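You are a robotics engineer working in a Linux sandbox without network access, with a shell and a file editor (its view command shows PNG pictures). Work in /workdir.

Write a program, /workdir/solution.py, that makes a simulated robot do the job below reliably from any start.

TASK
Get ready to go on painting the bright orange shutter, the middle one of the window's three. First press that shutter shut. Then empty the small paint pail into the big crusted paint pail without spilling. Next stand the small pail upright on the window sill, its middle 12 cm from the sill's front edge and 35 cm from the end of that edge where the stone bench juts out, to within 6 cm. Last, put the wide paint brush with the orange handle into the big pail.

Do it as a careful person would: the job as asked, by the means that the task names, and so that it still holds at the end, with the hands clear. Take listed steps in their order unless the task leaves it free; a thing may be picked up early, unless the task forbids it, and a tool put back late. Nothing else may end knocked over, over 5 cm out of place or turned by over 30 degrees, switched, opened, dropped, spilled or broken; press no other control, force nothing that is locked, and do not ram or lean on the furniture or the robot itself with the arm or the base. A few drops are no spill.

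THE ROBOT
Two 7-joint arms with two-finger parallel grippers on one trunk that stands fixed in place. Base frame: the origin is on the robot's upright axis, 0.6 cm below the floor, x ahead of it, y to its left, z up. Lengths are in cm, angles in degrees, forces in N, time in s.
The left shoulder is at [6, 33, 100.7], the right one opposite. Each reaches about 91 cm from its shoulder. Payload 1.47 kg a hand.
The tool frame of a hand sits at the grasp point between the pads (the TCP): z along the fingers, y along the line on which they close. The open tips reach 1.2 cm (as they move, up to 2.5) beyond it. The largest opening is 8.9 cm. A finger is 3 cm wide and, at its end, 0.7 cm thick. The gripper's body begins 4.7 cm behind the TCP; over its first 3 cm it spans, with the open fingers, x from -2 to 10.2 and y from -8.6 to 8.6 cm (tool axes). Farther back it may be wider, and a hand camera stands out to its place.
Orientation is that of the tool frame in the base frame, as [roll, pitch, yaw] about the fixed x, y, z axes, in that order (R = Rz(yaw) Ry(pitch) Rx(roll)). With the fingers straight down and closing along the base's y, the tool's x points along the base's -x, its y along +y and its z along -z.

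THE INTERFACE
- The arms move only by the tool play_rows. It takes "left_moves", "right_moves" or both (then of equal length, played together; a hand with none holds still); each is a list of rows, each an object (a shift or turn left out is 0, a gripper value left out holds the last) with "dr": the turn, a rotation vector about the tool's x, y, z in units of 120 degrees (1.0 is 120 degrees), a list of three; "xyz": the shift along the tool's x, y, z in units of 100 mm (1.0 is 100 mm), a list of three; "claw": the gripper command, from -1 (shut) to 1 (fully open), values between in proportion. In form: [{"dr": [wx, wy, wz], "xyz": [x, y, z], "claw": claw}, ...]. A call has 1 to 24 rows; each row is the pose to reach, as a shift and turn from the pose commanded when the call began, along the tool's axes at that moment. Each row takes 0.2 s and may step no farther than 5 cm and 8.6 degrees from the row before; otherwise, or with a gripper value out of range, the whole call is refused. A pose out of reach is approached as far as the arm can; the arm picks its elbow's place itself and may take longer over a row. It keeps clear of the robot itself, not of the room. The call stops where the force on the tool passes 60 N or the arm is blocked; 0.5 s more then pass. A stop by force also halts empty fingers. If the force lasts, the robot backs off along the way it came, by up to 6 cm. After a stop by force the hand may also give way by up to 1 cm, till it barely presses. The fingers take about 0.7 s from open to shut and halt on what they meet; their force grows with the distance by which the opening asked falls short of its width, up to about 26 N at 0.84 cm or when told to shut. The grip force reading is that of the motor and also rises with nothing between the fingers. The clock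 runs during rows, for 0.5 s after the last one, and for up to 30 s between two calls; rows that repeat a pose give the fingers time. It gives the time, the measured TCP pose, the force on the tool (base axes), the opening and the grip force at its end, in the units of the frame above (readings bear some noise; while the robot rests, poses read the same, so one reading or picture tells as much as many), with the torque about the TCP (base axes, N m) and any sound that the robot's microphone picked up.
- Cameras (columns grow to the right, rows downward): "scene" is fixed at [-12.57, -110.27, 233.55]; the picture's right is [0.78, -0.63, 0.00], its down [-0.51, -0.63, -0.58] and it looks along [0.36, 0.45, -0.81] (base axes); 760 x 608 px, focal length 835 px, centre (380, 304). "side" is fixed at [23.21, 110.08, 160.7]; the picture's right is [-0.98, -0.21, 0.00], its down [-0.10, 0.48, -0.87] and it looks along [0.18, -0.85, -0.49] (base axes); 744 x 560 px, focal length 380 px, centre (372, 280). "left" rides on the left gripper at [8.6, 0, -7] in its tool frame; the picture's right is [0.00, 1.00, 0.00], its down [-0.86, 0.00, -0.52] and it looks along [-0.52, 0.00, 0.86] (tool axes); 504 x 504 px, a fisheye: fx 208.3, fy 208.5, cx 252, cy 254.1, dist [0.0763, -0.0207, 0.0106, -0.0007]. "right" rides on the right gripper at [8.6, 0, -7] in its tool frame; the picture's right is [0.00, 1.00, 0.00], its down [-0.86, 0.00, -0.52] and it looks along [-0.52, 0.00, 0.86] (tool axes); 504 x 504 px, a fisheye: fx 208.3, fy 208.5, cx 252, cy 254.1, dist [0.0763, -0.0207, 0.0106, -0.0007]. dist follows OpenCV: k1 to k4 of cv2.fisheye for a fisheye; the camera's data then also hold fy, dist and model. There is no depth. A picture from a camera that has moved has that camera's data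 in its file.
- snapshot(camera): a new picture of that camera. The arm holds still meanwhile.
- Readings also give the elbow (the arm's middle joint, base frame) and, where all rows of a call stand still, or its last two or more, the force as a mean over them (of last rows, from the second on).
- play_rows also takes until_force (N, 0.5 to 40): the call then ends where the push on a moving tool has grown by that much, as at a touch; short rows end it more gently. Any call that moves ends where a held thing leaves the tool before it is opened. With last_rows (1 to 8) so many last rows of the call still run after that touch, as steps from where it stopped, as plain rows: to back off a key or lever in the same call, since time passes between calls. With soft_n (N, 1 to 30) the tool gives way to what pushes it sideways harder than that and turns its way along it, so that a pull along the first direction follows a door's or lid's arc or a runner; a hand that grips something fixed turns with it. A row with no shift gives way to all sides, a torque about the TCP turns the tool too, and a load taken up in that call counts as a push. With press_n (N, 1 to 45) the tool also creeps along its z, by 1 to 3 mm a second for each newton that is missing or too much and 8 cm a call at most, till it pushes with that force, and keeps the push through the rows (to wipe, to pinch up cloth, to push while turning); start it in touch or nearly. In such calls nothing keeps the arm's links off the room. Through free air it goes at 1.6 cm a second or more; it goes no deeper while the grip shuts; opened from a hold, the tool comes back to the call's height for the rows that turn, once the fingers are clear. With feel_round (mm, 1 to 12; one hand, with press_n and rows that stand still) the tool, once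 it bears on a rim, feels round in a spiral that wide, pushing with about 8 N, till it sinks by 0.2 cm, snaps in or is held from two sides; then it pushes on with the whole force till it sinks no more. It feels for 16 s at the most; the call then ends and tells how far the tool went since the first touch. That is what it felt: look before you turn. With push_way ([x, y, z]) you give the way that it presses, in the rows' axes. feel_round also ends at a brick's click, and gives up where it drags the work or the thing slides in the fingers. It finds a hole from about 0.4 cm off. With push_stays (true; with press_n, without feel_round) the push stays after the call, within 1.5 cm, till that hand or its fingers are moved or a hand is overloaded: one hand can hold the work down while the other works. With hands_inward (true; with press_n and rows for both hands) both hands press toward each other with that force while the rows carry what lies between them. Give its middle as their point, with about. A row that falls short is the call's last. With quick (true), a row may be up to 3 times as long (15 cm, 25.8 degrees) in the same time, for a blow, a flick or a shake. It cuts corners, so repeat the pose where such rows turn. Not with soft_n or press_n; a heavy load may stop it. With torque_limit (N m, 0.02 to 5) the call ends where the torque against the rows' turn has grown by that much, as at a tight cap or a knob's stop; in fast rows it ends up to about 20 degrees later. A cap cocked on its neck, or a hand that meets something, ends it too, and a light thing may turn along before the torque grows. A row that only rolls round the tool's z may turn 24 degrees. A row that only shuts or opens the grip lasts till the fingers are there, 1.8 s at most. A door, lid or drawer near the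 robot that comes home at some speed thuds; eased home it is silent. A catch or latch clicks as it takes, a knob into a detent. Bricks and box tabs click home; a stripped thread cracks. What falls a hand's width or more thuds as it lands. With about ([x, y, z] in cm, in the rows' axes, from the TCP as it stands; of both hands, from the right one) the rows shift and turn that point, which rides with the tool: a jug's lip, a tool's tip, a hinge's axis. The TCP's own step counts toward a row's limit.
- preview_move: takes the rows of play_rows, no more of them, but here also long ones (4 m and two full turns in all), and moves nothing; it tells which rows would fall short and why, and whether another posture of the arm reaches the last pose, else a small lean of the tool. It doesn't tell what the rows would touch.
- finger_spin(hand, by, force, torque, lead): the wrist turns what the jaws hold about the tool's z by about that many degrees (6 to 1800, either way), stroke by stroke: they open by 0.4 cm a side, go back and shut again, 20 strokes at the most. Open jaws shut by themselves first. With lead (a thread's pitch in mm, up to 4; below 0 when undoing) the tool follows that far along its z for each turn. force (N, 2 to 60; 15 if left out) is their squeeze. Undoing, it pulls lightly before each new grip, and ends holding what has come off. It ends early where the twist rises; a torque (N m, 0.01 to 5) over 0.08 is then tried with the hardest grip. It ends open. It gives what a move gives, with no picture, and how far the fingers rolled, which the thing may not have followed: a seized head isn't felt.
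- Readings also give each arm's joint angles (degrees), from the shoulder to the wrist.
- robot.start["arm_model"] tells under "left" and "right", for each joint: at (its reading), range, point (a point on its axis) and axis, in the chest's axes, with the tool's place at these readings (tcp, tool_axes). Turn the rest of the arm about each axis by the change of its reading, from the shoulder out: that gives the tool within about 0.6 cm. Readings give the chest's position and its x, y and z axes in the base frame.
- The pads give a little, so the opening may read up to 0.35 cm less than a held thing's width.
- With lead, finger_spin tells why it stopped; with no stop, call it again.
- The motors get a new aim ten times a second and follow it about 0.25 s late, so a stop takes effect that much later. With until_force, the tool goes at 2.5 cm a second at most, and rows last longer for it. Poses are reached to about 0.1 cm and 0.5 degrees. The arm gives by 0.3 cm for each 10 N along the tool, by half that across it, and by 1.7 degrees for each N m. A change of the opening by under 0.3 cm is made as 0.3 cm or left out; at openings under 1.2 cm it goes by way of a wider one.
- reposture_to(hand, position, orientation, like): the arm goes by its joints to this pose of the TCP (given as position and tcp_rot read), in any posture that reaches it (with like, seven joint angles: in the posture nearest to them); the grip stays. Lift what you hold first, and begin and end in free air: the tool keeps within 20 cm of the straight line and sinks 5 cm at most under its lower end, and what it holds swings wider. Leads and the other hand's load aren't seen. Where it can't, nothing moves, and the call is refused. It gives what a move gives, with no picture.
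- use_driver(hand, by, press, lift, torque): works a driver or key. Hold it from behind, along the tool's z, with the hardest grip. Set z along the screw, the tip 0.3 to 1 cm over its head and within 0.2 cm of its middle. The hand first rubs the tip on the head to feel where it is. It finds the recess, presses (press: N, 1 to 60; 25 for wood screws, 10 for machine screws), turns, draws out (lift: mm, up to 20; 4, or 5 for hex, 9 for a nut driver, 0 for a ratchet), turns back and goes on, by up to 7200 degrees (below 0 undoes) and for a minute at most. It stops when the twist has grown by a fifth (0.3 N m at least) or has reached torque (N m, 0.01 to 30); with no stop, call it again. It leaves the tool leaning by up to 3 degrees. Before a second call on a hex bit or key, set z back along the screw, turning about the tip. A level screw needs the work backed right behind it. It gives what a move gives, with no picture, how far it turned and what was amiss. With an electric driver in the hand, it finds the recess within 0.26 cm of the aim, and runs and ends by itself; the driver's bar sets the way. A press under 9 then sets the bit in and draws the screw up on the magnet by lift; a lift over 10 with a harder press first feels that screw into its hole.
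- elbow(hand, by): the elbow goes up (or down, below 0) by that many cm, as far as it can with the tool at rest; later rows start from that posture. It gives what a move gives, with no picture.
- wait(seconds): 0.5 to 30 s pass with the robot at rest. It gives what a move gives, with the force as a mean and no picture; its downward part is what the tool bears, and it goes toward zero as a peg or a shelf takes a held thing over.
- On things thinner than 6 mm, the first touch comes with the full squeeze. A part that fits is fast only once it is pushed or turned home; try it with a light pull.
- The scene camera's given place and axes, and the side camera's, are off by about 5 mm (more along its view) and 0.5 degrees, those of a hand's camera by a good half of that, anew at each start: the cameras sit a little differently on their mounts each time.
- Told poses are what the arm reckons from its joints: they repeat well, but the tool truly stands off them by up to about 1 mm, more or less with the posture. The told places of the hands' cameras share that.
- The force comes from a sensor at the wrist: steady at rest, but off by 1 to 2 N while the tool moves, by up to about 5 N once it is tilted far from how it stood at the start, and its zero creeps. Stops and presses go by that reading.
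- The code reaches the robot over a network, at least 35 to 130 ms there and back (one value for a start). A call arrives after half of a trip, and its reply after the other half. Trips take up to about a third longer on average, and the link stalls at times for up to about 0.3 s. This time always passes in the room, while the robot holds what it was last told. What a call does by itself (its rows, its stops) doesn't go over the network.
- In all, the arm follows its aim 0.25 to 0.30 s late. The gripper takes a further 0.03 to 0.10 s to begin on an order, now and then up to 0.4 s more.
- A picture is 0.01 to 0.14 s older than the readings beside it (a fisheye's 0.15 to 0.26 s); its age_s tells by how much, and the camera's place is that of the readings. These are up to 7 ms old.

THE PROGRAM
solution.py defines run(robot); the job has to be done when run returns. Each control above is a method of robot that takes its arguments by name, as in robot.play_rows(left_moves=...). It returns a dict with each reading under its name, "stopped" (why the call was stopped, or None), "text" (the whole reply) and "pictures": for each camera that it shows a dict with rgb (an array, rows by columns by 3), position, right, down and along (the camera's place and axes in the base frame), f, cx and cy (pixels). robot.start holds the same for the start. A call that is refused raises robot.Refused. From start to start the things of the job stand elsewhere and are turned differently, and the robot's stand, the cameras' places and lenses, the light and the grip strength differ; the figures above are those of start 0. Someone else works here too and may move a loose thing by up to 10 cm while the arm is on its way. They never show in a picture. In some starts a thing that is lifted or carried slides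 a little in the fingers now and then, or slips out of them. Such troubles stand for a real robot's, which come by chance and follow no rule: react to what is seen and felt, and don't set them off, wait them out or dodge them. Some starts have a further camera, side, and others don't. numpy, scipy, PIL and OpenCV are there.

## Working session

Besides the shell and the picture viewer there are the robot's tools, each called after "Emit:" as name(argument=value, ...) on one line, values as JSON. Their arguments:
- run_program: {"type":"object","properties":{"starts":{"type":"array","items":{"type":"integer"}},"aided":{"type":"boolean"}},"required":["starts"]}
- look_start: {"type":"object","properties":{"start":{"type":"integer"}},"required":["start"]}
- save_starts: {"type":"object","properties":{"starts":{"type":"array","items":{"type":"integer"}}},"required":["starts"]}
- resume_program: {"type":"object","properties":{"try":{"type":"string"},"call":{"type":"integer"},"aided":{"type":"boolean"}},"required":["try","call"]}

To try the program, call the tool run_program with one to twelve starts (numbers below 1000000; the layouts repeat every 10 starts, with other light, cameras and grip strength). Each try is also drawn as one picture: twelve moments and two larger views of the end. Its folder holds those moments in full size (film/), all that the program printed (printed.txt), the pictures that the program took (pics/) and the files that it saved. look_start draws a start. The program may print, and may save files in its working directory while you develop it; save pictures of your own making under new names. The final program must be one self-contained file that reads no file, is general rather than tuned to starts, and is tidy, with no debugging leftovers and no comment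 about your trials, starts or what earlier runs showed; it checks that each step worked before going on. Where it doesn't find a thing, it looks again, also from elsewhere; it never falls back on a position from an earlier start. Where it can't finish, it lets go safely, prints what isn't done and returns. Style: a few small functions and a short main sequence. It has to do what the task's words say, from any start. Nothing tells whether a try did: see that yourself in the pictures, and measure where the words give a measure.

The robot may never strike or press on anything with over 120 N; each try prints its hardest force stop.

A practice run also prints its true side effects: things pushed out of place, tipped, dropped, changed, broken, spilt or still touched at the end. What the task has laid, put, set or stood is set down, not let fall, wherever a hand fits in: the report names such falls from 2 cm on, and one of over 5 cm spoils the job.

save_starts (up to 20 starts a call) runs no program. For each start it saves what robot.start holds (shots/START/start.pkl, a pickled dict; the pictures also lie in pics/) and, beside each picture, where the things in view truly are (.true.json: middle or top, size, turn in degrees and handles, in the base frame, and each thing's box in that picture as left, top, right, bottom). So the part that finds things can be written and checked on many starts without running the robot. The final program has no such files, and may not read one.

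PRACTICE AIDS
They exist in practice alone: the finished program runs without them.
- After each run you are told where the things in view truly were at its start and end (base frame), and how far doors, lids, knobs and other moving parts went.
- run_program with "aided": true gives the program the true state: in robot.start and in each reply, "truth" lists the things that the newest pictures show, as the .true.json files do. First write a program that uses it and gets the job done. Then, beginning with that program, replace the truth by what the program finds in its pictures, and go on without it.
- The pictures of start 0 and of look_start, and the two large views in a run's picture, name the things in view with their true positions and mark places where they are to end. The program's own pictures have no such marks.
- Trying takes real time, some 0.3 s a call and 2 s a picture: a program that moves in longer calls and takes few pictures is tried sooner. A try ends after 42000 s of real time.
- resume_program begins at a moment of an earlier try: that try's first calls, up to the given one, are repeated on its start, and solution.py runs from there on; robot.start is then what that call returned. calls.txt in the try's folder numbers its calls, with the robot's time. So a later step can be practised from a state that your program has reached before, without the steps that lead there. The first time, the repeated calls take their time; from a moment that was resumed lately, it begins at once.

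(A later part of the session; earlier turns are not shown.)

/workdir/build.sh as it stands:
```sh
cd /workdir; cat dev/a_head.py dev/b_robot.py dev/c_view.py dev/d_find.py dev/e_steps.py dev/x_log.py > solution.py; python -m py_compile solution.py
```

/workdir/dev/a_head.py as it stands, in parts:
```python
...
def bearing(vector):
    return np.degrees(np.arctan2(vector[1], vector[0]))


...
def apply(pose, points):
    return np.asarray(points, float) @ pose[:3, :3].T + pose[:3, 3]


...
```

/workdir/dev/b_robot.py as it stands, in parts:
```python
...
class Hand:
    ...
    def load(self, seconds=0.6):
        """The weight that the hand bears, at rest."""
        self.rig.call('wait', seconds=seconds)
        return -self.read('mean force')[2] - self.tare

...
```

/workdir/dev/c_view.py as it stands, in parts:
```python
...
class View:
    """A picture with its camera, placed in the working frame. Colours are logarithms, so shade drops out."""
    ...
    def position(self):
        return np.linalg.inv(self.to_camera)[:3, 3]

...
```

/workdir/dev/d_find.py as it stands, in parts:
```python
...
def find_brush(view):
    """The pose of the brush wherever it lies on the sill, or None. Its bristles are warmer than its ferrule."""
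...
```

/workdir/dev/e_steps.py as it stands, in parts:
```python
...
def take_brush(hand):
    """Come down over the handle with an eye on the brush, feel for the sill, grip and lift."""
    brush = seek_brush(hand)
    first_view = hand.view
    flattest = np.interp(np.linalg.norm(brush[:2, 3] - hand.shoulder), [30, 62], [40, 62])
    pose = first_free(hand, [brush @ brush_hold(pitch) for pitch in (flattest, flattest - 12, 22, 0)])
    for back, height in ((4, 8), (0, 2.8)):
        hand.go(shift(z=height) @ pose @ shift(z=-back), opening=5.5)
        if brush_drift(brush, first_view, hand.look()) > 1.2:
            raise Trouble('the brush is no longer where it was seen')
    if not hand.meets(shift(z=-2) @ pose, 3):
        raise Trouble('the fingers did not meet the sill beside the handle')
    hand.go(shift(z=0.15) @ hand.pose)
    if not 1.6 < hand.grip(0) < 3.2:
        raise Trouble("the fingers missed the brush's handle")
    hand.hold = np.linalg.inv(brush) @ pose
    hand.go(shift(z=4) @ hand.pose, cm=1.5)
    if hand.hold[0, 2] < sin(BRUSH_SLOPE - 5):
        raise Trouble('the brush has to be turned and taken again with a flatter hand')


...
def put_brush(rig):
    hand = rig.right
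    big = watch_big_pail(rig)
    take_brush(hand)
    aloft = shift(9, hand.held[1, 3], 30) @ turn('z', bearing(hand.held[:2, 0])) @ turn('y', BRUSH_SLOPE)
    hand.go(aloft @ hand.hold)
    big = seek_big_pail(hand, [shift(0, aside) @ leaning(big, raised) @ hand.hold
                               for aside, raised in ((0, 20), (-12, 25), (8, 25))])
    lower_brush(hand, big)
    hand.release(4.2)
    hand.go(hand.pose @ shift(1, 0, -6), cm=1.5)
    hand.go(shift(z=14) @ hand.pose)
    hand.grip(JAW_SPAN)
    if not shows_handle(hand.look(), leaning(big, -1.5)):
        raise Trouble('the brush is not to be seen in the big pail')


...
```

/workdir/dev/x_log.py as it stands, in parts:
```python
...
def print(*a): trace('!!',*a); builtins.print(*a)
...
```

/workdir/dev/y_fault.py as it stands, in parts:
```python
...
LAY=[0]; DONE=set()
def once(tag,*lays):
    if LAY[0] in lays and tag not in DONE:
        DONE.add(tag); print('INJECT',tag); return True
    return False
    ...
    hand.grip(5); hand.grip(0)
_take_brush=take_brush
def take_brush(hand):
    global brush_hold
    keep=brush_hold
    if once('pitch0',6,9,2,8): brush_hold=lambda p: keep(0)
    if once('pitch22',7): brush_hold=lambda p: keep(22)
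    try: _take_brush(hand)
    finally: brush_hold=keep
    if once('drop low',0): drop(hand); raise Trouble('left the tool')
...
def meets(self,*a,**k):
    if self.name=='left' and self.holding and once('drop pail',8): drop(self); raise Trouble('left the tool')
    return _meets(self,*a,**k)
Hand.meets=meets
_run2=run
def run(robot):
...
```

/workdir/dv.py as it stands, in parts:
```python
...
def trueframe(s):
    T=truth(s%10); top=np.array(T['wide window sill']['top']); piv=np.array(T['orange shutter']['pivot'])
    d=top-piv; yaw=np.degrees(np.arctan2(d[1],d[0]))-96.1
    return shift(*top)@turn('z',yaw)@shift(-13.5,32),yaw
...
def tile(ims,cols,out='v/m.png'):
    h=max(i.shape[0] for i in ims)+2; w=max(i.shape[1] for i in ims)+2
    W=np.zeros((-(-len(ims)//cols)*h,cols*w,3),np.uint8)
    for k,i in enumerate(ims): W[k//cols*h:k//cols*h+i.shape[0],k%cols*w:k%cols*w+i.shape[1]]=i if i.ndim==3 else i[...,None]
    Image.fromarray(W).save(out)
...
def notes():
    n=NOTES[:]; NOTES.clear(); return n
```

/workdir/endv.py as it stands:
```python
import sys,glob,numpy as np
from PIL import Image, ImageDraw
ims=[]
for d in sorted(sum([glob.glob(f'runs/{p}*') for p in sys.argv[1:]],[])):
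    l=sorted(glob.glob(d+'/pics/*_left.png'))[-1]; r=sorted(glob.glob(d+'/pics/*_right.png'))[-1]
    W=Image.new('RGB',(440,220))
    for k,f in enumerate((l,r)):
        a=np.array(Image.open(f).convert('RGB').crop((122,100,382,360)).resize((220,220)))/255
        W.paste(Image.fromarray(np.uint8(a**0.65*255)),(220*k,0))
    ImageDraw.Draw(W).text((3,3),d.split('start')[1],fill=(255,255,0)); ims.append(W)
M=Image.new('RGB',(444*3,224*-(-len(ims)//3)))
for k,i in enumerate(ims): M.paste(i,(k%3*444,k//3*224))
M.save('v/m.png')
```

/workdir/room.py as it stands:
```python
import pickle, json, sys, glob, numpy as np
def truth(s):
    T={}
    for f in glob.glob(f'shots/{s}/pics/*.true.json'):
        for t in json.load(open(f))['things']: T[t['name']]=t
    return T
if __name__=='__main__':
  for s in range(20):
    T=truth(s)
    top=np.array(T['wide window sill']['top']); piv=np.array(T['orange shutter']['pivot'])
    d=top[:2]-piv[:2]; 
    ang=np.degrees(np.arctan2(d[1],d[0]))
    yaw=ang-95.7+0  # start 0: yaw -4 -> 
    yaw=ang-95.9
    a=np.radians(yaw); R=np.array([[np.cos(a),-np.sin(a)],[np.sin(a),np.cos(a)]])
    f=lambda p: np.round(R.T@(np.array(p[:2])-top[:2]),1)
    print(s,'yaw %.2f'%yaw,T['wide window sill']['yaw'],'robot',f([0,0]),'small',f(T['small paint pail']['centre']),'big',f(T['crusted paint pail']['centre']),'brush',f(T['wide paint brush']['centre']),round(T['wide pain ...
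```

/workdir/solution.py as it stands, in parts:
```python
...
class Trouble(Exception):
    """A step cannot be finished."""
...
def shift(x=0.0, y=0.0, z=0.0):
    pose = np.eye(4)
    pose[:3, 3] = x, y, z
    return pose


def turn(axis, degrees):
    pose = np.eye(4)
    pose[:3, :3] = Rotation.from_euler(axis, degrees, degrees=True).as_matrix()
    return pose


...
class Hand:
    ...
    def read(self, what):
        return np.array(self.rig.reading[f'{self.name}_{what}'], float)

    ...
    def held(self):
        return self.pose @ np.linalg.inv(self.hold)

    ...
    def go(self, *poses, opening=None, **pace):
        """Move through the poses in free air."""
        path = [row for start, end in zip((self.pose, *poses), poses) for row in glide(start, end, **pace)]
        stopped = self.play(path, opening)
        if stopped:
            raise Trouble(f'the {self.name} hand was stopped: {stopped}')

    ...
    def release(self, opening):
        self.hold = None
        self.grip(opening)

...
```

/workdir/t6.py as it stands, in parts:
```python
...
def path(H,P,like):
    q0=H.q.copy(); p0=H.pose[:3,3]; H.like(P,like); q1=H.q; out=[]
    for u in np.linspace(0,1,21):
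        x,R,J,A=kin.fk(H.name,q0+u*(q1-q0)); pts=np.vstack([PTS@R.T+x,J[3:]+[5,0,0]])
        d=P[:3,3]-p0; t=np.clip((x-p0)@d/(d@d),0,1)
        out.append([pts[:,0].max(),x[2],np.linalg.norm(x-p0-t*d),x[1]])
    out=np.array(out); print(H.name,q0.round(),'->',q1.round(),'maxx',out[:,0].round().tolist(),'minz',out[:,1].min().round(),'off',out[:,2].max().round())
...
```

View /workdir/v/m.png

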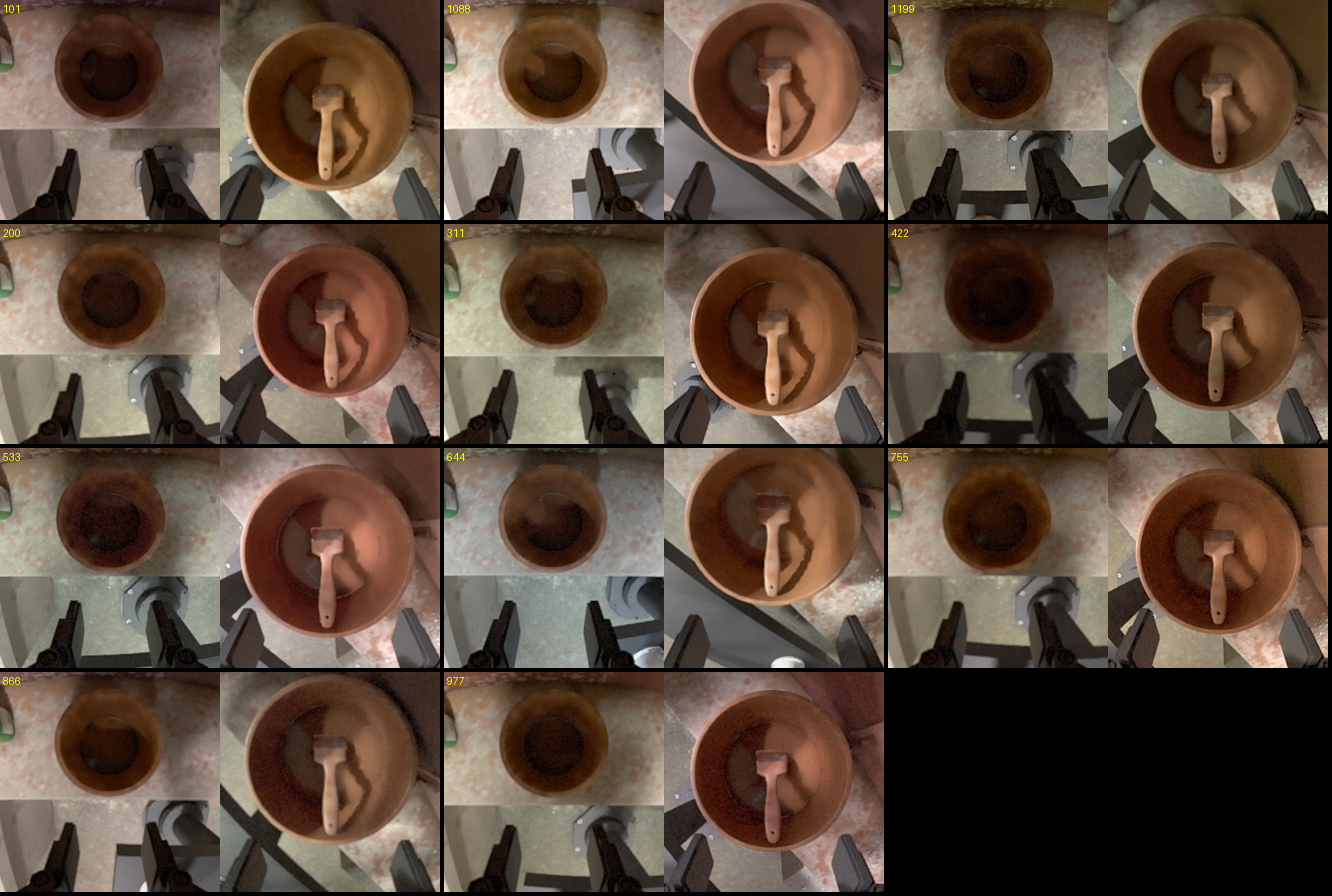

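Emit:
run_program(starts=[2010,3121,4232,5343,6454,7565,8676,9787,10898,20909,31013,42127])

```text
start 2010: the program ran to its end; ended at 194 s after 132 calls; force stops 0; side effects: none; picture: runs/019_start2010/film.png
truly, at the start (base frame, cm): orange shutter middle [60.7, -79.3, 129.8], turned to 13.0 degrees (shut 0.0, open 100.0); small paint pail middle [57.2, 27.8, 78.9], turned 40.0 degrees; crusted paint pail middle [55.2, -4.1, 80.7], turned 85.0 degrees; wide window sill top [58.0, 34.4, 72.6], turned -94.0 degrees; wide paint brush middle [42.9, -72.6, 73.5], turned 24.0 degrees
truly, at the end (base frame, cm): orange shutter middle [64.9, -79.5, 129.8], turned to -0.0 degrees (shut 0.0, open 100.0); small paint pail middle [57.0, 31.8, 78.9], turned 35.0 degrees; crusted paint pail middle [55.2, -4.1, 80.7], turned 85.0 degrees; wide window sill top [58.0, 34.4, 72.6], turned -94.0 degrees; wide paint brush middle [53.1, -6.3, 82.1], turned 45.0 degrees; bristles middle [59.9, 0.6, 75.0], turned to -1.4 degrees (shut 0.0, open 28.0); water spray bottle trigger middle [68.2, 56.7, 90.7], turned to -0.0 degrees (shut 0.0, open 20.0); dull red shutter foot bolt middle [66.7, -21.8, 78.4], slid to 2.5 (shut 2.5, open 0.0); water spray bottle middle [65.2, 55.9, 83.9], turned -164.0 degrees; dull red shutter middle [68.2, -37.5, 129.7], turned to 0.0 degrees (shut 0.0, open 100.0)
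truly, parts that move: orange shutter turns from 0 (shut) to 100 (open) degrees: 13 at the start, -0 to 13 on the way, -0 at the end; water spray bottle trigger turns from 0 (shut) to 20 (open) degrees: -0 at the start, -0 to -0 on the way, -0 at the end; orange shutter foot bolt slides from 25 (shut) to 0 (open) mm: 0 at the start, 0 to 0 on the way, 0 at the end; bristles turns from 0 (shut) to 28 (open) degrees: 0.2 at the start, -5.5 to 0.3 on the way, -1.4 at the end; brown shutter foot bolt slides from 25 (shut) to 0 (open) mm: 0 at the start, 0 to 0 on the way, 0 at the end; dull red shutter turns from 0 (shut) to 100 (open) degrees: 0 at the start, 0 to 0 on the way, 0 at the end; dull red shutter foot bolt slides from 25 (shut) to 0 (open) mm: 25 at the start, 25 to 25 on the way, 25 at the end
All done.

start 3121: the program ran to its end; ended at 198 s after 132 calls; force stops 0; side effects: none; picture: runs/019_start3121/film.png
truly, at the start (base frame, cm): orange shutter middle [82.2, -65.8, 130.2], turned to 13.0 degrees (shut 0.0, open 100.0); small paint pail middle [66.7, 41.8, 79.3], turned 65.0 degrees; crusted paint pail middle [68.9, 6.2, 81.0], turned -79.0 degrees; wide window sill top [65.8, 46.8, 73.0], turned -88.0 degrees; wide paint brush middle [63.6, -61.3, 73.8], turned 30.0 degrees
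truly, at the end (base frame, cm): orange shutter middle [86.4, -65.5, 130.2], turned to -0.0 degrees (shut 0.0, open 100.0); small paint pail middle [65.4, 43.1, 79.3], turned 60.0 degrees; crusted paint pail middle [68.9, 6.2, 81.0], turned -79.0 degrees; wide window sill top [65.8, 46.8, 73.0], turned -88.0 degrees; wide paint brush middle [66.9, 3.9, 82.6], turned 52.0 degrees; bristles middle [72.8, 11.6, 75.4], turned to -1.7 degrees (shut 0.0, open 28.0); dull red shutter foot bolt middle [81.2, -7.9, 78.8], slid to 2.5 (shut 2.5, open 0.0); water spray bottle trigger middle [73.2, 70.1, 91.0], turned to -0.0 degrees (shut 0.0, open 20.0); water spray bottle middle [70.4, 69.0, 84.2], turned -158.0 degrees; dull red shutter middle [84.6, -23.3, 130.1], turned to 0.0 degrees (shut 0.0, open 100.0)
truly, parts that move: orange shutter turns from 0 (shut) to 100 (open) degrees: 13 at the start, -0 to 13 on the way, -0 at the end; water spray bottle trigger turns from 0 (shut) to 20 (open) degrees: -0 at the start, -0 to -0 on the way, -0 at the end; orange shutter foot bolt slides from 25 (shut) to 0 (open) mm: 0 at the start, 0 to 0 on the way, 0 at the end; bristles turns from 0 (shut) to 28 (open) degrees: 0.2 at the start, -1.7 to 0.4 on the way, -1.7 at the end; brown shutter foot bolt slides from 25 (shut) to 0 (open) mm: 0 at the start, 0 to 0 on the way, 0 at the end; dull red shutter turns from 0 (shut) to 100 (open) degrees: 0 at the start, 0 to 0 on the way, 0 at the end; dull red shutter foot bolt slides from 25 (shut) to 0 (open) mm: 25 at the start, 25 to 25 on the way, 25 at the end
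All done.

start 4232: the program ran to its end; ended at 191 s after 131 calls; force stops 0; side effects: none; picture: runs/019_start4232/film.png
truly, at the start (base frame, cm): orange shutter middle [67.3, -74.2, 128.9], turned to 13.0 degrees (shut 0.0, open 100.0); small paint pail middle [57.0, 25.0, 77.9], turned 81.0 degrees; crusted paint pail middle [51.5, -4.6, 79.7], turned -87.0 degrees; wide window sill top [50.7, 38.3, 71.6], turned -87.0 degrees; wide paint brush middle [48.7, -69.8, 72.5], turned 31.0 degrees
truly, at the end (base frame, cm): orange shutter middle [71.4, -73.9, 128.9], turned to -0.0 degrees (shut 0.0, open 100.0); small paint pail middle [50.5, 35.5, 77.9], turned 93.0 degrees; crusted paint pail middle [51.5, -4.5, 79.7], turned -87.0 degrees; wide window sill top [50.7, 38.3, 71.6], turned -87.0 degrees; wide paint brush middle [49.8, -7.0, 81.2], turned 53.0 degrees; bristles middle [55.6, 0.7, 74.0], turned to -1.4 degrees (shut 0.0, open 28.0); dull red shutter foot bolt middle [66.2, -16.4, 77.4], slid to 2.5 (shut 2.5, open 0.0); water spray bottle trigger middle [58.1, 61.7, 89.7], turned to -0.0 degrees (shut 0.0, open 20.0); water spray bottle middle [55.3, 60.5, 82.9], turned -157.0 degrees; dull red shutter middle [69.6, -31.8, 128.7], turned to 0.0 degrees (shut 0.0, open 100.0)
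truly, parts that move: orange shutter turns from 0 (shut) to 100 (open) degrees: 13 at the start, -0 to 13 on the way, -0 at the end; water spray bottle trigger turns from 0 (shut) to 20 (open) degrees: -0 at the start, -0 to -0 on the way, -0 at the end; orange shutter foot bolt slides from 25 (shut) to 0 (open) mm: 0 at the start, 0 to 0 on the way, 0 at the end; bristles turns from 0 (shut) to 28 (open) degrees: 0.2 at the start, -8.2 to 0.3 on the way, -1.4 at the end; brown shutter foot bolt slides from 25 (shut) to 0 (open) mm: 0 at the start, 0 to 0 on the way, 0 at the end; dull red shutter turns from 0 (shut) to 100 (open) degrees: 0 at the start, 0 to 0 on the way, 0 at the end; dull red shutter foot bolt slides from 25 (shut) to 0 (open) mm: 25 at the start, 25 to 25 on the way, 25 at the end
All done.

start 5343: the program ran to its end; ended at 200 s after 132 calls; force stops 0; side effects: none; picture: runs/019_start5343/film.png
truly, at the start (base frame, cm): orange shutter middle [59.4, -81.9, 128.5], turned to 13.0 degrees (shut 0.0, open 100.0); small paint pail middle [58.7, 20.3, 77.6], turned 155.0 degrees; crusted paint pail middle [50.7, -15.4, 79.3], turned -12.0 degrees; wide window sill top [55.3, 31.8, 71.3], turned -94.0 degrees; wide paint brush middle [41.5, -75.4, 72.1], turned 24.0 degrees; dull red shutter middle [66.3, -39.9, 128.4], turned to 0.0 degrees (shut 0.0, open 100.0)
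truly, at the end (base frame, cm): orange shutter middle [63.6, -82.0, 128.5], turned to -0.0 degrees (shut 0.0, open 100.0); small paint pail middle [53.8, 28.9, 77.6], turned 153.0 degrees; crusted paint pail middle [50.7, -15.4, 79.3], turned -12.0 degrees; wide window sill top [55.3, 31.8, 71.3], turned -94.0 degrees; wide paint brush middle [48.7, -17.6, 80.8], turned 45.0 degrees; bristles middle [55.5, -10.8, 73.7], turned to -1.0 degrees (shut 0.0, open 28.0); dull red shutter foot bolt middle [64.6, -24.3, 77.1], slid to 2.5 (shut 2.5, open 0.0); water spray bottle trigger middle [65.1, 54.2, 89.3], turned to -0.0 degrees (shut 0.0, open 20.0); water spray bottle middle [62.2, 53.4, 82.5], turned -164.0 degrees; dull red shutter middle [66.3, -39.9, 128.4], turned to 0.0 degrees (shut 0.0, open 100.0)
truly, parts that move: orange shutter turns from 0 (shut) to 100 (open) degrees: 13 at the start, -0 to 13 on the way, -0 at the end; dull red shutter turns from 0 (shut) to 100 (open) degrees: 0 at the start, 0 to 0 on the way, 0 at the end; water spray bottle trigger turns from 0 (shut) to 20 (open) degrees: -0 at the start, -0 to -0 on the way, -0 at the end; dull red shutter foot bolt slides from 25 (shut) to 0 (open) mm: 25 at the start, 25 to 25 on the way, 25 at the end; orange shutter foot bolt slides from 25 (shut) to 0 (open) mm: 0 at the start, 0 to 0 on the way, 0 at the end; bristles turns from 0 (shut) to 28 (open) degrees: 0.2 at the start, -9.4 to 0.3 on the way, -1 at the end; brown shutter foot bolt slides from 25 (shut) to 0 (open) mm: 0 at the start, 0 to 0 on the way, 0 at the end
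All done.

start 6454: the program ran to its end; ended at 196 s after 133 calls; force stops 0; side effects: none; picture: runs/019_start6454/film.png
truly, at the start (base frame, cm): orange shutter middle [46.6, -55.3, 128.3], turned to 13.0 degrees (shut 0.0, open 100.0); small paint pail middle [45.3, 45.1, 77.3], turned 93.0 degrees; crusted paint pail middle [41.4, 9.2, 79.1], turned 30.0 degrees; wide window sill top [47.4, 58.4, 71.0], turned -96.0 degrees; wide paint brush middle [28.9, -48.0, 71.9], turned 22.0 degrees; dull red shutter middle [55.3, -13.7, 128.1], turned to 0.0 degrees (shut 0.0, open 100.0)
truly, at the end (base frame, cm): orange shutter middle [50.7, -55.6, 128.3], turned to -0.0 degrees (shut 0.0, open 100.0); small paint pail middle [46.0, 55.6, 77.3], turned 89.0 degrees; crusted paint pail middle [41.4, 9.2, 79.1], turned 30.0 degrees; wide window sill top [47.4, 58.4, 71.0], turned -96.0 degrees; wide paint brush middle [39.3, 7.0, 80.5], turned 45.0 degrees; dull red shutter foot bolt middle [54.3, 2.0, 76.8], slid to 2.5 (shut 2.5, open 0.0); bristles middle [46.1, 13.9, 73.4], turned to -0.6 degrees (shut 0.0, open 28.0); water spray bottle trigger middle [58.2, 80.4, 89.1], turned to -0.0 degrees (shut 0.0, open 20.0); water spray bottle middle [55.2, 79.7, 82.3], turned -166.0 degrees; dull red shutter middle [55.3, -13.7, 128.1], turned to 0.0 degrees (shut 0.0, open 100.0)
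truly, parts that move: orange shutter turns from 0 (shut) to 100 (open) degrees: 13 at the start, -0 to 13 on the way, -0 at the end; dull red shutter turns from 0 (shut) to 100 (open) degrees: 0 at the start, 0 to 0 on the way, 0 at the end; water spray bottle trigger turns from 0 (shut) to 20 (open) degrees: -0 at the start, -0 to -0 on the way, -0 at the end; dull red shutter foot bolt slides from 25 (shut) to 0 (open) mm: 25 at the start, 25 to 25 on the way, 25 at the end; brown shutter foot bolt slides from 25 (shut) to 0 (open) mm: 0 at the start, 0 to 0 on the way, 0 at the end; orange shutter foot bolt slides from 25 (shut) to 0 (open) mm: 0 at the start, 0 to 0 on the way, 0 at the end; bristles turns from 0 (shut) to 28 (open) degrees: 0.2 at the start, -1 to 0.3 on the way, -0.6 at the end
All done.

start 7565: the program ran to its end; ended at 195 s after 131 calls; force stops 0; side effects: none; picture: runs/019_start7565/film.png
truly, at the start (base frame, cm): orange shutter middle [71.9, -69.6, 128.2], turned to 13.0 degrees (shut 0.0, open 100.0); small paint pail middle [56.0, 30.2, 77.3], turned 142.0 degrees; crusted paint pail middle [55.3, -5.0, 79.0], turned -175.0 degrees; wide window sill top [50.3, 42.0, 71.0], turned -85.0 degrees; wide paint brush middle [53.2, -66.0, 71.8], turned 33.0 degrees
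truly, at the end (base frame, cm): orange shutter middle [76.1, -69.1, 128.2], turned to -0.0 degrees (shut 0.0, open 100.0); small paint pail middle [49.4, 38.5, 77.3], turned 141.0 degrees; crusted paint pail middle [55.3, -5.0, 79.0], turned -175.0 degrees; wide window sill top [50.3, 42.0, 71.0], turned -85.0 degrees; wide paint brush middle [53.6, -7.5, 80.7], turned 56.0 degrees; dull red shutter foot bolt middle [68.2, -11.9, 76.8], slid to 2.5 (shut 2.5, open 0.0); bristles middle [59.1, 0.5, 73.5], turned to -1.2 degrees (shut 0.0, open 28.0); water spray bottle trigger middle [56.6, 65.7, 89.0], turned to -0.0 degrees (shut 0.0, open 20.0); water spray bottle middle [53.8, 64.4, 82.2], turned -155.0 degrees; dull red shutter middle [72.3, -27.1, 128.1], turned to 0.0 degrees (shut 0.0, open 100.0)
truly, parts that move: orange shutter turns from 0 (shut) to 100 (open) degrees: 13 at the start, -0 to 13 on the way, -0 at the end; water spray bottle trigger turns from 0 (shut) to 20 (open) degrees: -0 at the start, -0 to -0 on the way, -0 at the end; dull red shutter foot bolt slides from 25 (shut) to 0 (open) mm: 25 at the start, 25 to 25 on the way, 25 at the end; orange shutter foot bolt slides from 25 (shut) to 0 (open) mm: 0 at the start, 0 to 0 on the way, 0 at the end; bristles turns from 0 (shut) to 28 (open) degrees: 0.2 at the start, -7.4 to 0.3 on the way, -1.2 at the end; brown shutter foot bolt slides from 25 (shut) to 0 (open) mm: 0 at the start, 0 to 0 on the way, 0 at the end; dull red shutter turns from 0 (shut) to 100 (open) degrees: 0 at the start, 0 to 0 on the way, 0 at the end
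All done.

start 8676: the program ran to its end; ended at 191 s after 132 calls; force stops 0; side effects: none; picture: runs/019_start8676/film.png
truly, at the start (base frame, cm): orange shutter middle [60.7, -59.6, 128.5], turned to 13.0 degrees (shut 0.0, open 100.0); small paint pail middle [38.7, 39.6, 77.5], turned 52.0 degrees; crusted paint pail middle [46.1, 12.0, 79.3], turned -178.0 degrees; wide window sill top [42.4, 52.7, 71.3], turned -87.0 degrees; wide paint brush middle [42.1, -55.4, 72.1], turned 31.0 degrees
truly, at the end (base frame, cm): orange shutter middle [64.9, -59.2, 128.5], turned to -0.0 degrees (shut 0.0, open 100.0); small paint pail middle [41.9, 49.7, 77.5], turned 93.0 degrees; crusted paint pail middle [46.1, 12.0, 79.3], turned -178.0 degrees; wide window sill top [42.4, 52.7, 71.3], turned -87.0 degrees; wide paint brush middle [44.3, 9.6, 80.8], turned 54.0 degrees; bristles middle [49.9, 17.5, 73.7], turned to -1.0 degrees (shut 0.0, open 28.0); dull red shutter foot bolt middle [58.7, -1.8, 77.1], slid to 2.5 (shut 2.5, open 0.0); water spray bottle trigger middle [49.4, 76.2, 89.3], turned to -0.0 degrees (shut 0.0, open 20.0); water spray bottle middle [46.6, 74.9, 82.5], turned -157.0 degrees; dull red shutter middle [62.3, -17.1, 128.3], turned to 0.0 degrees (shut 0.0, open 100.0)
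truly, parts that move: orange shutter turns from 0 (shut) to 100 (open) degrees: 13 at the start, -0 to 13 on the way, -0 at the end; water spray bottle trigger turns from 0 (shut) to 20 (open) degrees: -0 at the start, -0 to -0 on the way, -0 at the end; dull red shutter turns from 0 (shut) to 100 (open) degrees: 0 at the start, 0 to 0 on the way, 0 at the end; orange shutter foot bolt slides from 25 (shut) to 0 (open) mm: 0 at the start, 0 to 0 on the way, 0 at the end; bristles turns from 0 (shut) to 28 (open) degrees: 0.2 at the start, -9 to 0.3 on the way, -1 at the end; brown shutter foot bolt slides from 25 (shut) to 0 (open) mm: 0 at the start, 0 to 0 on the way, 0 at the end; dull red shutter foot bolt slides from 25 (shut) to 0 (open) mm: 25 at the start, 25 to 25 on the way, 25 at the end
All done.

start 9787: the program ran to its end; ended at 204 s after 136 calls; force stops 0; side effects: none; picture: runs/019_start9787/film.png
truly, at the start (base frame, cm): orange shutter middle [74.8, -67.3, 130.0], turned to 13.0 degrees (shut 0.0, open 100.0); small paint pail middle [59.5, 32.8, 79.1], turned 127.0 degrees; crusted paint pail middle [53.6, -4.5, 80.9], turned 1.0 degrees; wide window sill top [53.1, 44.3, 72.8], turned -85.0 degrees; wide paint brush middle [56.0, -63.7, 73.7], turned 33.0 degrees
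truly, at the end (base frame, cm): orange shutter middle [78.9, -66.8, 130.0], turned to -0.0 degrees (shut 0.0, open 100.0); small paint pail middle [52.8, 41.6, 79.1], turned 138.0 degrees; crusted paint pail middle [53.6, -4.5, 80.9], turned 1.0 degrees; wide window sill top [53.1, 44.3, 72.8], turned -85.0 degrees; wide paint brush middle [51.9, -7.0, 82.3], turned 56.0 degrees; bristles middle [57.3, 1.0, 75.2], turned to -1.2 degrees (shut 0.0, open 28.0); dull red shutter foot bolt middle [71.0, -9.6, 78.6], slid to 2.5 (shut 2.5, open 0.0); water spray bottle trigger middle [59.3, 68.0, 90.9], turned to -0.0 degrees (shut 0.0, open 20.0); water spray bottle middle [56.5, 66.7, 84.1], turned -155.0 degrees; dull red shutter middle [75.1, -24.8, 129.9], turned to 0.0 degrees (shut 0.0, open 100.0)
truly, parts that move: orange shutter turns from 0 (shut) to 100 (open) degrees: 13 at the start, -0 to 13 on the way, -0 at the end; water spray bottle trigger turns from 0 (shut) to 20 (open) degrees: -0 at the start, -0 to -0 on the way, -0 at the end; orange shutter foot bolt slides from 25 (shut) to 0 (open) mm: 0 at the start, 0 to 0 on the way, 0 at the end; bristles turns from 0 (shut) to 28 (open) degrees: 0.2 at the start, -3.5 to 0.3 on the way, -1.2 at the end; brown shutter foot bolt slides from 25 (shut) to 0 (open) mm: 0 at the start, 0 to 0 on the way, 0 at the end; dull red shutter turns from 0 (shut) to 100 (open) degrees: 0 at the start, 0 to 0 on the way, 0 at the end; dull red shutter foot bolt slides from 25 (shut) to 0 (open) mm: 25 at the start, 25 to 25 on the way, 25 at the end
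All done.

start 10898: the program ran to its end; ended at 190 s after 131 calls; force stops 0; side effects: none; picture: runs/019_start10898/film.png
truly, at the start (base frame, cm): orange shutter middle [46.8, -62.3, 128.8], turned to 13.0 degrees (shut 0.0, open 100.0); small paint pail middle [45.2, 44.2, 77.9], turned -6.0 degrees; crusted paint pail middle [39.9, 12.5, 79.6], turned -101.0 degrees; wide window sill top [46.5, 51.4, 71.6], turned -96.0 degrees; wide paint brush middle [29.0, -55.3, 72.4], turned 22.0 degrees; dull red shutter middle [55.1, -20.6, 128.7], turned to 0.0 degrees (shut 0.0, open 100.0)
truly, at the end (base frame, cm): orange shutter middle [50.9, -62.6, 128.8], turned to -0.0 degrees (shut 0.0, open 100.0); small paint pail middle [45.0, 48.6, 77.9], turned -6.0 degrees; crusted paint pail middle [39.9, 12.5, 79.6], turned -101.0 degrees; wide window sill top [46.5, 51.4, 71.6], turned -96.0 degrees; wide paint brush middle [37.8, 10.5, 81.0], turned 44.0 degrees; bristles middle [44.7, 17.2, 73.8], turned to -1.5 degrees (shut 0.0, open 28.0); water spray bottle trigger middle [57.1, 73.5, 89.6], turned to -0.0 degrees (shut 0.0, open 20.0); dull red shutter foot bolt middle [53.9, -4.9, 77.4], slid to 2.5 (shut 2.5, open 0.0); water spray bottle middle [54.1, 72.7, 82.8], turned -166.0 degrees; dull red shutter middle [55.1, -20.6, 128.7], turned to 0.0 degrees (shut 0.0, open 100.0)
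truly, parts that move: orange shutter turns from 0 (shut) to 100 (open) degrees: 13 at the start, -0 to 13 on the way, -0 at the end; dull red shutter turns from 0 (shut) to 100 (open) degrees: 0 at the start, 0 to 0 on the way, 0 at the end; orange shutter foot bolt slides from 25 (shut) to 0 (open) mm: 0 at the start, 0 to 0 on the way, 0 at the end; water spray bottle trigger turns from 0 (shut) to 20 (open) degrees: -0 at the start, -0 to -0 on the way, -0 at the end; dull red shutter foot bolt slides from 25 (shut) to 0 (open) mm: 25 at the start, 25 to 25 on the way, 25 at the end; brown shutter foot bolt slides from 25 (shut) to 0 (open) mm: 0 at the start, 0 to 0 on the way, 0 at the end; bristles turns from 0 (shut) to 28 (open) degrees: 0.2 at the start, -5.7 to 0.3 on the way, -1.5 at the end
All done.

start 20909: the program ran to its end; ended at 197 s after 131 calls; force stops 0; side effects: none; picture: runs/019_start20909/film.png
truly, at the start (base frame, cm): orange shutter middle [60.6, -81.1, 129.5], turned to 13.0 degrees (shut 0.0, open 100.0); small paint pail middle [54.8, 22.1, 78.5], turned 85.0 degrees; crusted paint pail middle [51.1, -7.1, 80.3], turned -143.0 degrees; wide window sill top [49.4, 32.0, 72.3], turned -90.0 degrees; wide paint brush middle [42.3, -75.8, 73.1], turned 28.0 degrees; dull red shutter middle [64.9, -38.8, 129.3], turned to 0.0 degrees (shut 0.0, open 100.0)
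truly, at the end (base frame, cm): orange shutter middle [64.8, -81.0, 129.5], turned to -0.0 degrees (shut 0.0, open 100.0); small paint pail middle [48.6, 28.2, 78.5], turned 97.0 degrees; crusted paint pail middle [51.1, -7.1, 80.3], turned -143.0 degrees; wide window sill top [49.4, 32.0, 72.3], turned -90.0 degrees; wide paint brush middle [49.1, -9.4, 81.7], turned 49.0 degrees; bristles middle [55.5, -2.2, 74.5], turned to -1.5 degrees (shut 0.0, open 28.0); dull red shutter foot bolt middle [62.2, -23.3, 78.1], slid to 2.5 (shut 2.5, open 0.0); water spray bottle trigger middle [57.8, 55.0, 90.3], turned to -0.0 degrees (shut 0.0, open 20.0); water spray bottle middle [54.9, 54.0, 83.5], turned -160.0 degrees; dull red shutter middle [64.9, -38.8, 129.3], turned to 0.0 degrees (shut 0.0, open 100.0)
truly, parts that move: orange shutter turns from 0 (shut) to 100 (open) degrees: 13 at the start, -0 to 13 on the way, -0 at the end; dull red shutter turns from 0 (shut) to 100 (open) degrees: 0 at the start, 0 to 0 on the way, 0 at the end; water spray bottle trigger turns from 0 (shut) to 20 (open) degrees: -0 at the start, -0 to -0 on the way, -0 at the end; orange shutter foot bolt slides from 25 (shut) to 0 (open) mm: 0 at the start, 0 to 0 on the way, 0 at the end; bristles turns from 0 (shut) to 28 (open) degrees: 0.2 at the start, -4.1 to 0.3 on the way, -1.5 at the end; brown shutter foot bolt slides from 25 (shut) to 0 (open) mm: 0 at the start, 0 to 0 on the way, 0 at the end; dull red shutter foot bolt slides from 25 (shut) to 0 (open) mm: 25 at the start, 25 to 25 on the way, 25 at the end
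All done.

start 31013: the program ran to its end; ended at 192 s after 133 calls; force stops 0; side effects: none; picture: runs/019_start31013/film.png
truly, at the start (base frame, cm): orange shutter middle [59.4, -81.9, 128.5], turned to 13.0 degrees (shut 0.0, open 100.0); small paint pail middle [58.7, 20.3, 77.6], turned 155.0 degrees; crusted paint pail middle [50.7, -15.4, 79.3], turned -12.0 degrees; wide window sill top [55.3, 31.8, 71.3], turned -94.0 degrees; wide paint brush middle [41.5, -75.4, 72.1], turned 24.0 degrees; dull red shutter middle [66.3, -39.9, 128.4], turned to 0.0 degrees (shut 0.0, open 100.0)
truly, at the end (base frame, cm): orange shutter middle [63.6, -82.0, 128.5], turned to -0.0 degrees (shut 0.0, open 100.0); small paint pail middle [54.1, 28.8, 77.6], turned 151.0 degrees; crusted paint pail middle [50.7, -15.4, 79.3], turned -12.0 degrees; wide window sill top [55.3, 31.8, 71.3], turned -94.0 degrees; wide paint brush middle [48.6, -17.7, 81.0], turned 50.0 degrees; bristles middle [54.9, -10.3, 73.9], turned to -1.6 degrees (shut 0.0, open 28.0); dull red shutter foot bolt middle [64.6, -24.3, 77.1], slid to 2.5 (shut 2.5, open 0.0); water spray bottle trigger middle [65.1, 54.2, 89.3], turned to -0.0 degrees (shut 0.0, open 20.0); water spray bottle middle [62.2, 53.4, 82.5], turned -164.0 degrees; dull red shutter middle [66.3, -39.9, 128.4], turned to 0.0 degrees (shut 0.0, open 100.0)
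truly, parts that move: orange shutter turns from 0 (shut) to 100 (open) degrees: 13 at the start, -0 to 13 on the way, -0 at the end; dull red shutter turns from 0 (shut) to 100 (open) degrees: 0 at the start, 0 to 0 on the way, 0 at the end; water spray bottle trigger turns from 0 (shut) to 20 (open) degrees: -0 at the start, -0 to -0 on the way, -0 at the end; dull red shutter foot bolt slides from 25 (shut) to 0 (open) mm: 25 at the start, 25 to 25 on the way, 25 at the end; orange shutter foot bolt slides from 25 (shut) to 0 (open) mm: 0 at the start, 0 to 0 on the way, 0 at the end; bristles turns from 0 (shut) to 28 (open) degrees: 0.2 at the start, -5.1 to 0.3 on the way, -1.6 at the end; brown shutter foot bolt slides from 25 (shut) to 0 (open) mm: 0 at the start, 0 to 0 on the way, 0 at the end
All done.

start 42127: the program ran to its end; ended at 222 s after 158 calls; force stops 0; side effects: none; picture: runs/019_start42127/film.png
truly, at the start (base frame, cm): orange shutter middle [74.8, -67.3, 130.0], turned to 13.0 degrees (shut 0.0, open 100.0); small paint pail middle [59.5, 32.8, 79.1], turned 127.0 degrees; crusted paint pail middle [53.6, -4.5, 80.9], turned 1.0 degrees; wide window sill top [53.1, 44.3, 72.8], turned -85.0 degrees; wide paint brush middle [56.0, -63.7, 73.7], turned 33.0 degrees
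truly, at the end (base frame, cm): orange shutter middle [78.9, -66.8, 130.0], turned to -0.0 degrees (shut 0.0, open 100.0); small paint pail middle [52.8, 43.4, 79.1], turned 127.0 degrees; crusted paint pail middle [53.5, -4.5, 80.9], turned 2.0 degrees; wide window sill top [53.1, 44.3, 72.8], turned -85.0 degrees; wide paint brush middle [51.9, -7.0, 82.2], turned 55.0 degrees; bristles middle [57.4, 1.0, 75.1], turned to -0.8 degrees (shut 0.0, open 28.0); water spray bottle trigger middle [59.3, 68.0, 90.9], turned to -0.0 degrees (shut 0.0, open 20.0); dull red shutter foot bolt middle [71.0, -9.6, 78.6], slid to 2.5 (shut 2.5, open 0.0); water spray bottle middle [56.5, 66.7, 84.1], turned -155.0 degrees; dull red shutter middle [75.1, -24.8, 129.9], turned to 0.0 degrees (shut 0.0, open 100.0)
truly, parts that move: orange shutter turns from 0 (shut) to 100 (open) degrees: 13 at the start, -0 to 13 on the way, -0 at the end; water spray bottle trigger turns from 0 (shut) to 20 (open) degrees: -0 at the start, -0 to -0 on the way, -0 at the end; dull red shutter foot bolt slides from 25 (shut) to 0 (open) mm: 25 at the start, 25 to 25 on the way, 25 at the end; orange shutter foot bolt slides from 25 (shut) to 0 (open) mm: 0 at the start, 0 to 0 on the way, 0 at the end; bristles turns from 0 (shut) to 28 (open) degrees: 0.2 at the start, -7.6 to 1.3 on the way, -0.8 at the end; brown shutter foot bolt slides from 25 (shut) to 0 (open) mm: 0 at the start, 0 to 0 on the way, 0 at the end; dull red shutter turns from 0 (shut) to 100 (open) degrees: 0 at the start, 0 to 0 on the way, 0 at the end
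put_brush: the right hand was stopped: stopped in row 6 (right hand): the held thing left the tool; the commanded pose is now the measured one
All done.
```

```bash
cd /workdir && python endv.py 019; python - <<'EOF'
import sys; sys.path.insert(0,'/workdir')
from dv import *
E={2010:(57.0,31.8),3121:(65.4,43.1),4232:(50.5,35.5),5343:(53.8,28.9),6454:(46.0,55.6),7565:(49.4,38.5),8676:(41.9,49.7),9787:(52.8,41.6),10898:(45.0,48.6),20909:(48.6,28.2),31013:(54.1,28.8),42127:(52.8,43.4)}
for s,p in E.items():
    F,_=trueframe(s); print(s,np.linalg.norm(apply(F,[12,-35,0])[:2]-p).round(1),end='; ')
print()
ims=[]
for d in ('018_start200','018_start1088','019_start42127'):
    F,_=trueframe(int(d.split('start')[1]))
    for f in sorted(glob.glob(f'runs/{d}/pics/*_right.json')):
        p=json.load(open(f)); p['rgb']=np.array(Image.open(f[:-4]+'png').convert('RGB'))
        v=View(p,F)
        if v.position[1]<-120 and 34<v.position[2]<41:
            b=find_brush(v); print(d,f[-14:-11],None if b is None else (b[:2,3].round(1),round(bearing(b[:2,0]))),notes())
            ims.append(np.ascontiguousarray(p['rgb'][110:370,122:382]))
tile(ims,4,'v/n.png')
EOF
```

```text
2010 0.8; 3121 1.2; 4232 1.2; 5343 0.2; 6454 0.4; 7565 0.5; 8676 0.8; 9787 1.0; 10898 0.3; 20909 1.1; 31013 0.5; 42127 2.4; 
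018_start200 122 (array([   6.7, -139.6]), 28) [('brush', 0.8, 0.8)]
018_start200 148 (array([   6.3, -139.2]), 27) [('brush', 0.83, 0.78)]
018_start200 173 (array([   5.7, -139.1]), 26) [('brush', 0.83, 0.78)]
018_start1088 122 (array([   6.6, -140. ]), 28) [('brush', 0.82, 0.75)]
018_start1088 143 (array([  10.9, -144.1]), 44) [('brush', 0.79, 0.59)]
019_start42127 125 (array([   6.3, -139.4]), 29) [('brush', 0.84, 0.91)]
019_start42127 152 (array([   3.7, -137.6]), 0) [('brush', 0.89, 0.95)]
```

View /workdir/v/m.png

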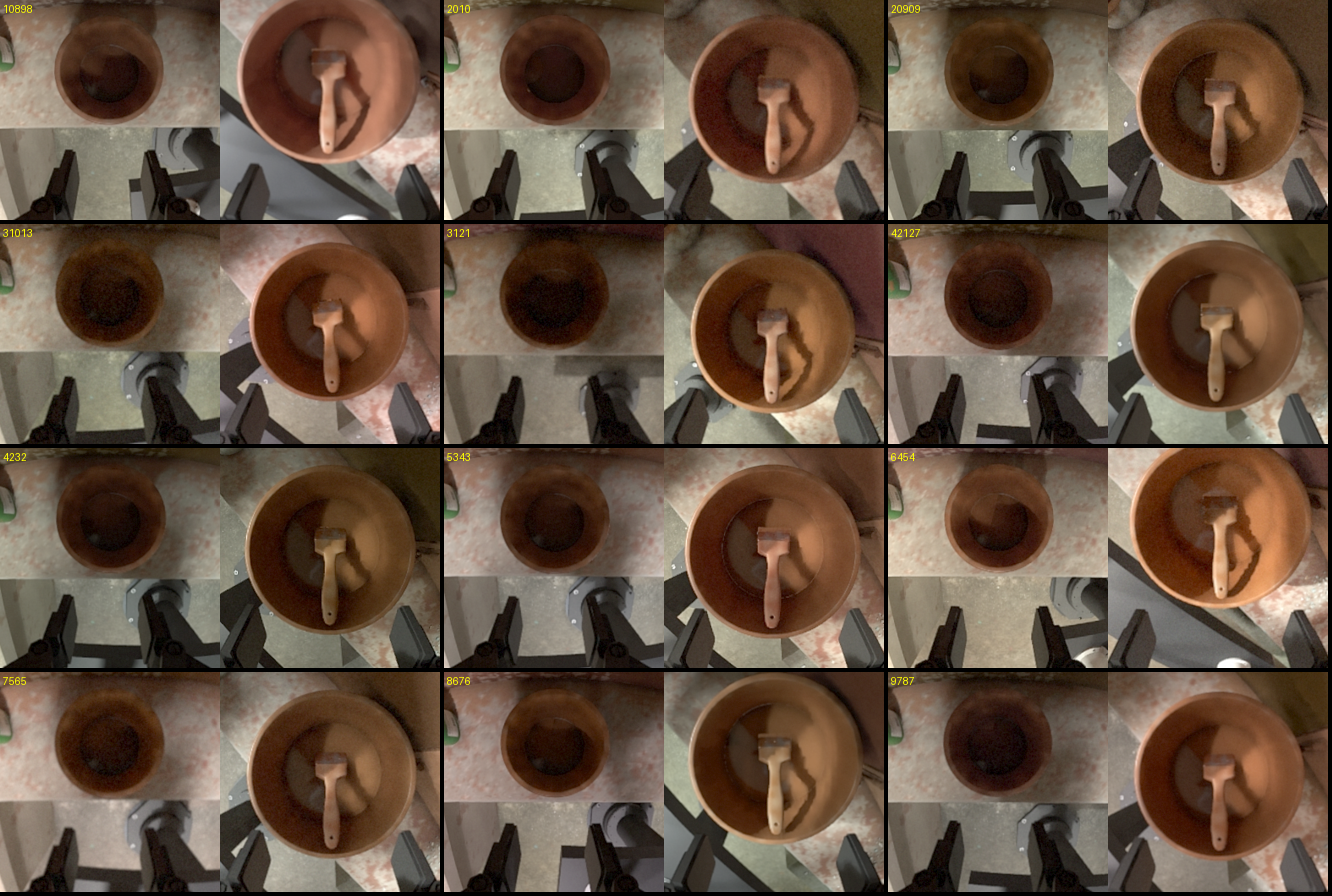

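View /workdir/v/n.png

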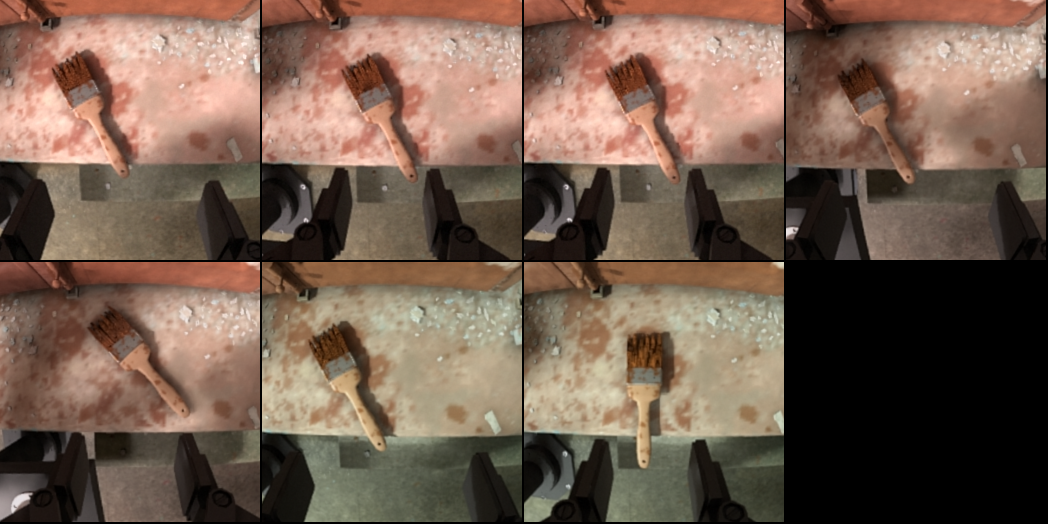

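```bash
cd /workdir && cp solution.py old/solution_23of23.py && python - <<'EOF'
def sub(path, old, new):
    s=open(path).read(); assert s.count(old)==1,(path,old,s.count(old)); open(path,'w').write(s.replace(old,new))
E='dev/e_steps.py'
sub(E,'''    if not hand.meets(shift(z=-2) @ pose, 3):
        raise Trouble('the fingers did not meet the sill beside the handle')
    hand.go(shift(z=0.15) @ hand.pose)
''','''    overhangs = not hand.meets(shift(z=-2) @ pose, 3)
    hand.go(shift(z=1.5 if overhangs else 0.15) @ hand.pose)
''')
sub(E,"aloft = shift(9,","aloft = shift(11,")
s=open('dev/y_fault.py').read()
head=s[:s.index('_take_brush=take_brush')]; tail=s[s.index('_run2=run'):]
open('dev/y_fault2.py','w').write(head+'''_take_brush=take_brush
def take_brush(hand):
    _take_brush(hand)
    if once('edge',0,6,7):
        x,dy,h={0:(-1,3,0),6:(-0.5,0,30),7:(0.8,28,15)}[LAY[0]]
        pose=shift(x,hand.held[1,3]+dy)@turn('z',h)@hand.hold
        hand.go(shift(z=4)@pose); hand.meets(shift(z=-0.7)@pose,2); hand.release(5.5); raise Trouble('laid at the edge')
'''+tail)
EOF
sh build.sh && cat dev/y_fault2.py >> solution.py && python -m py_compile solution.py
```

```text
(no output)
```

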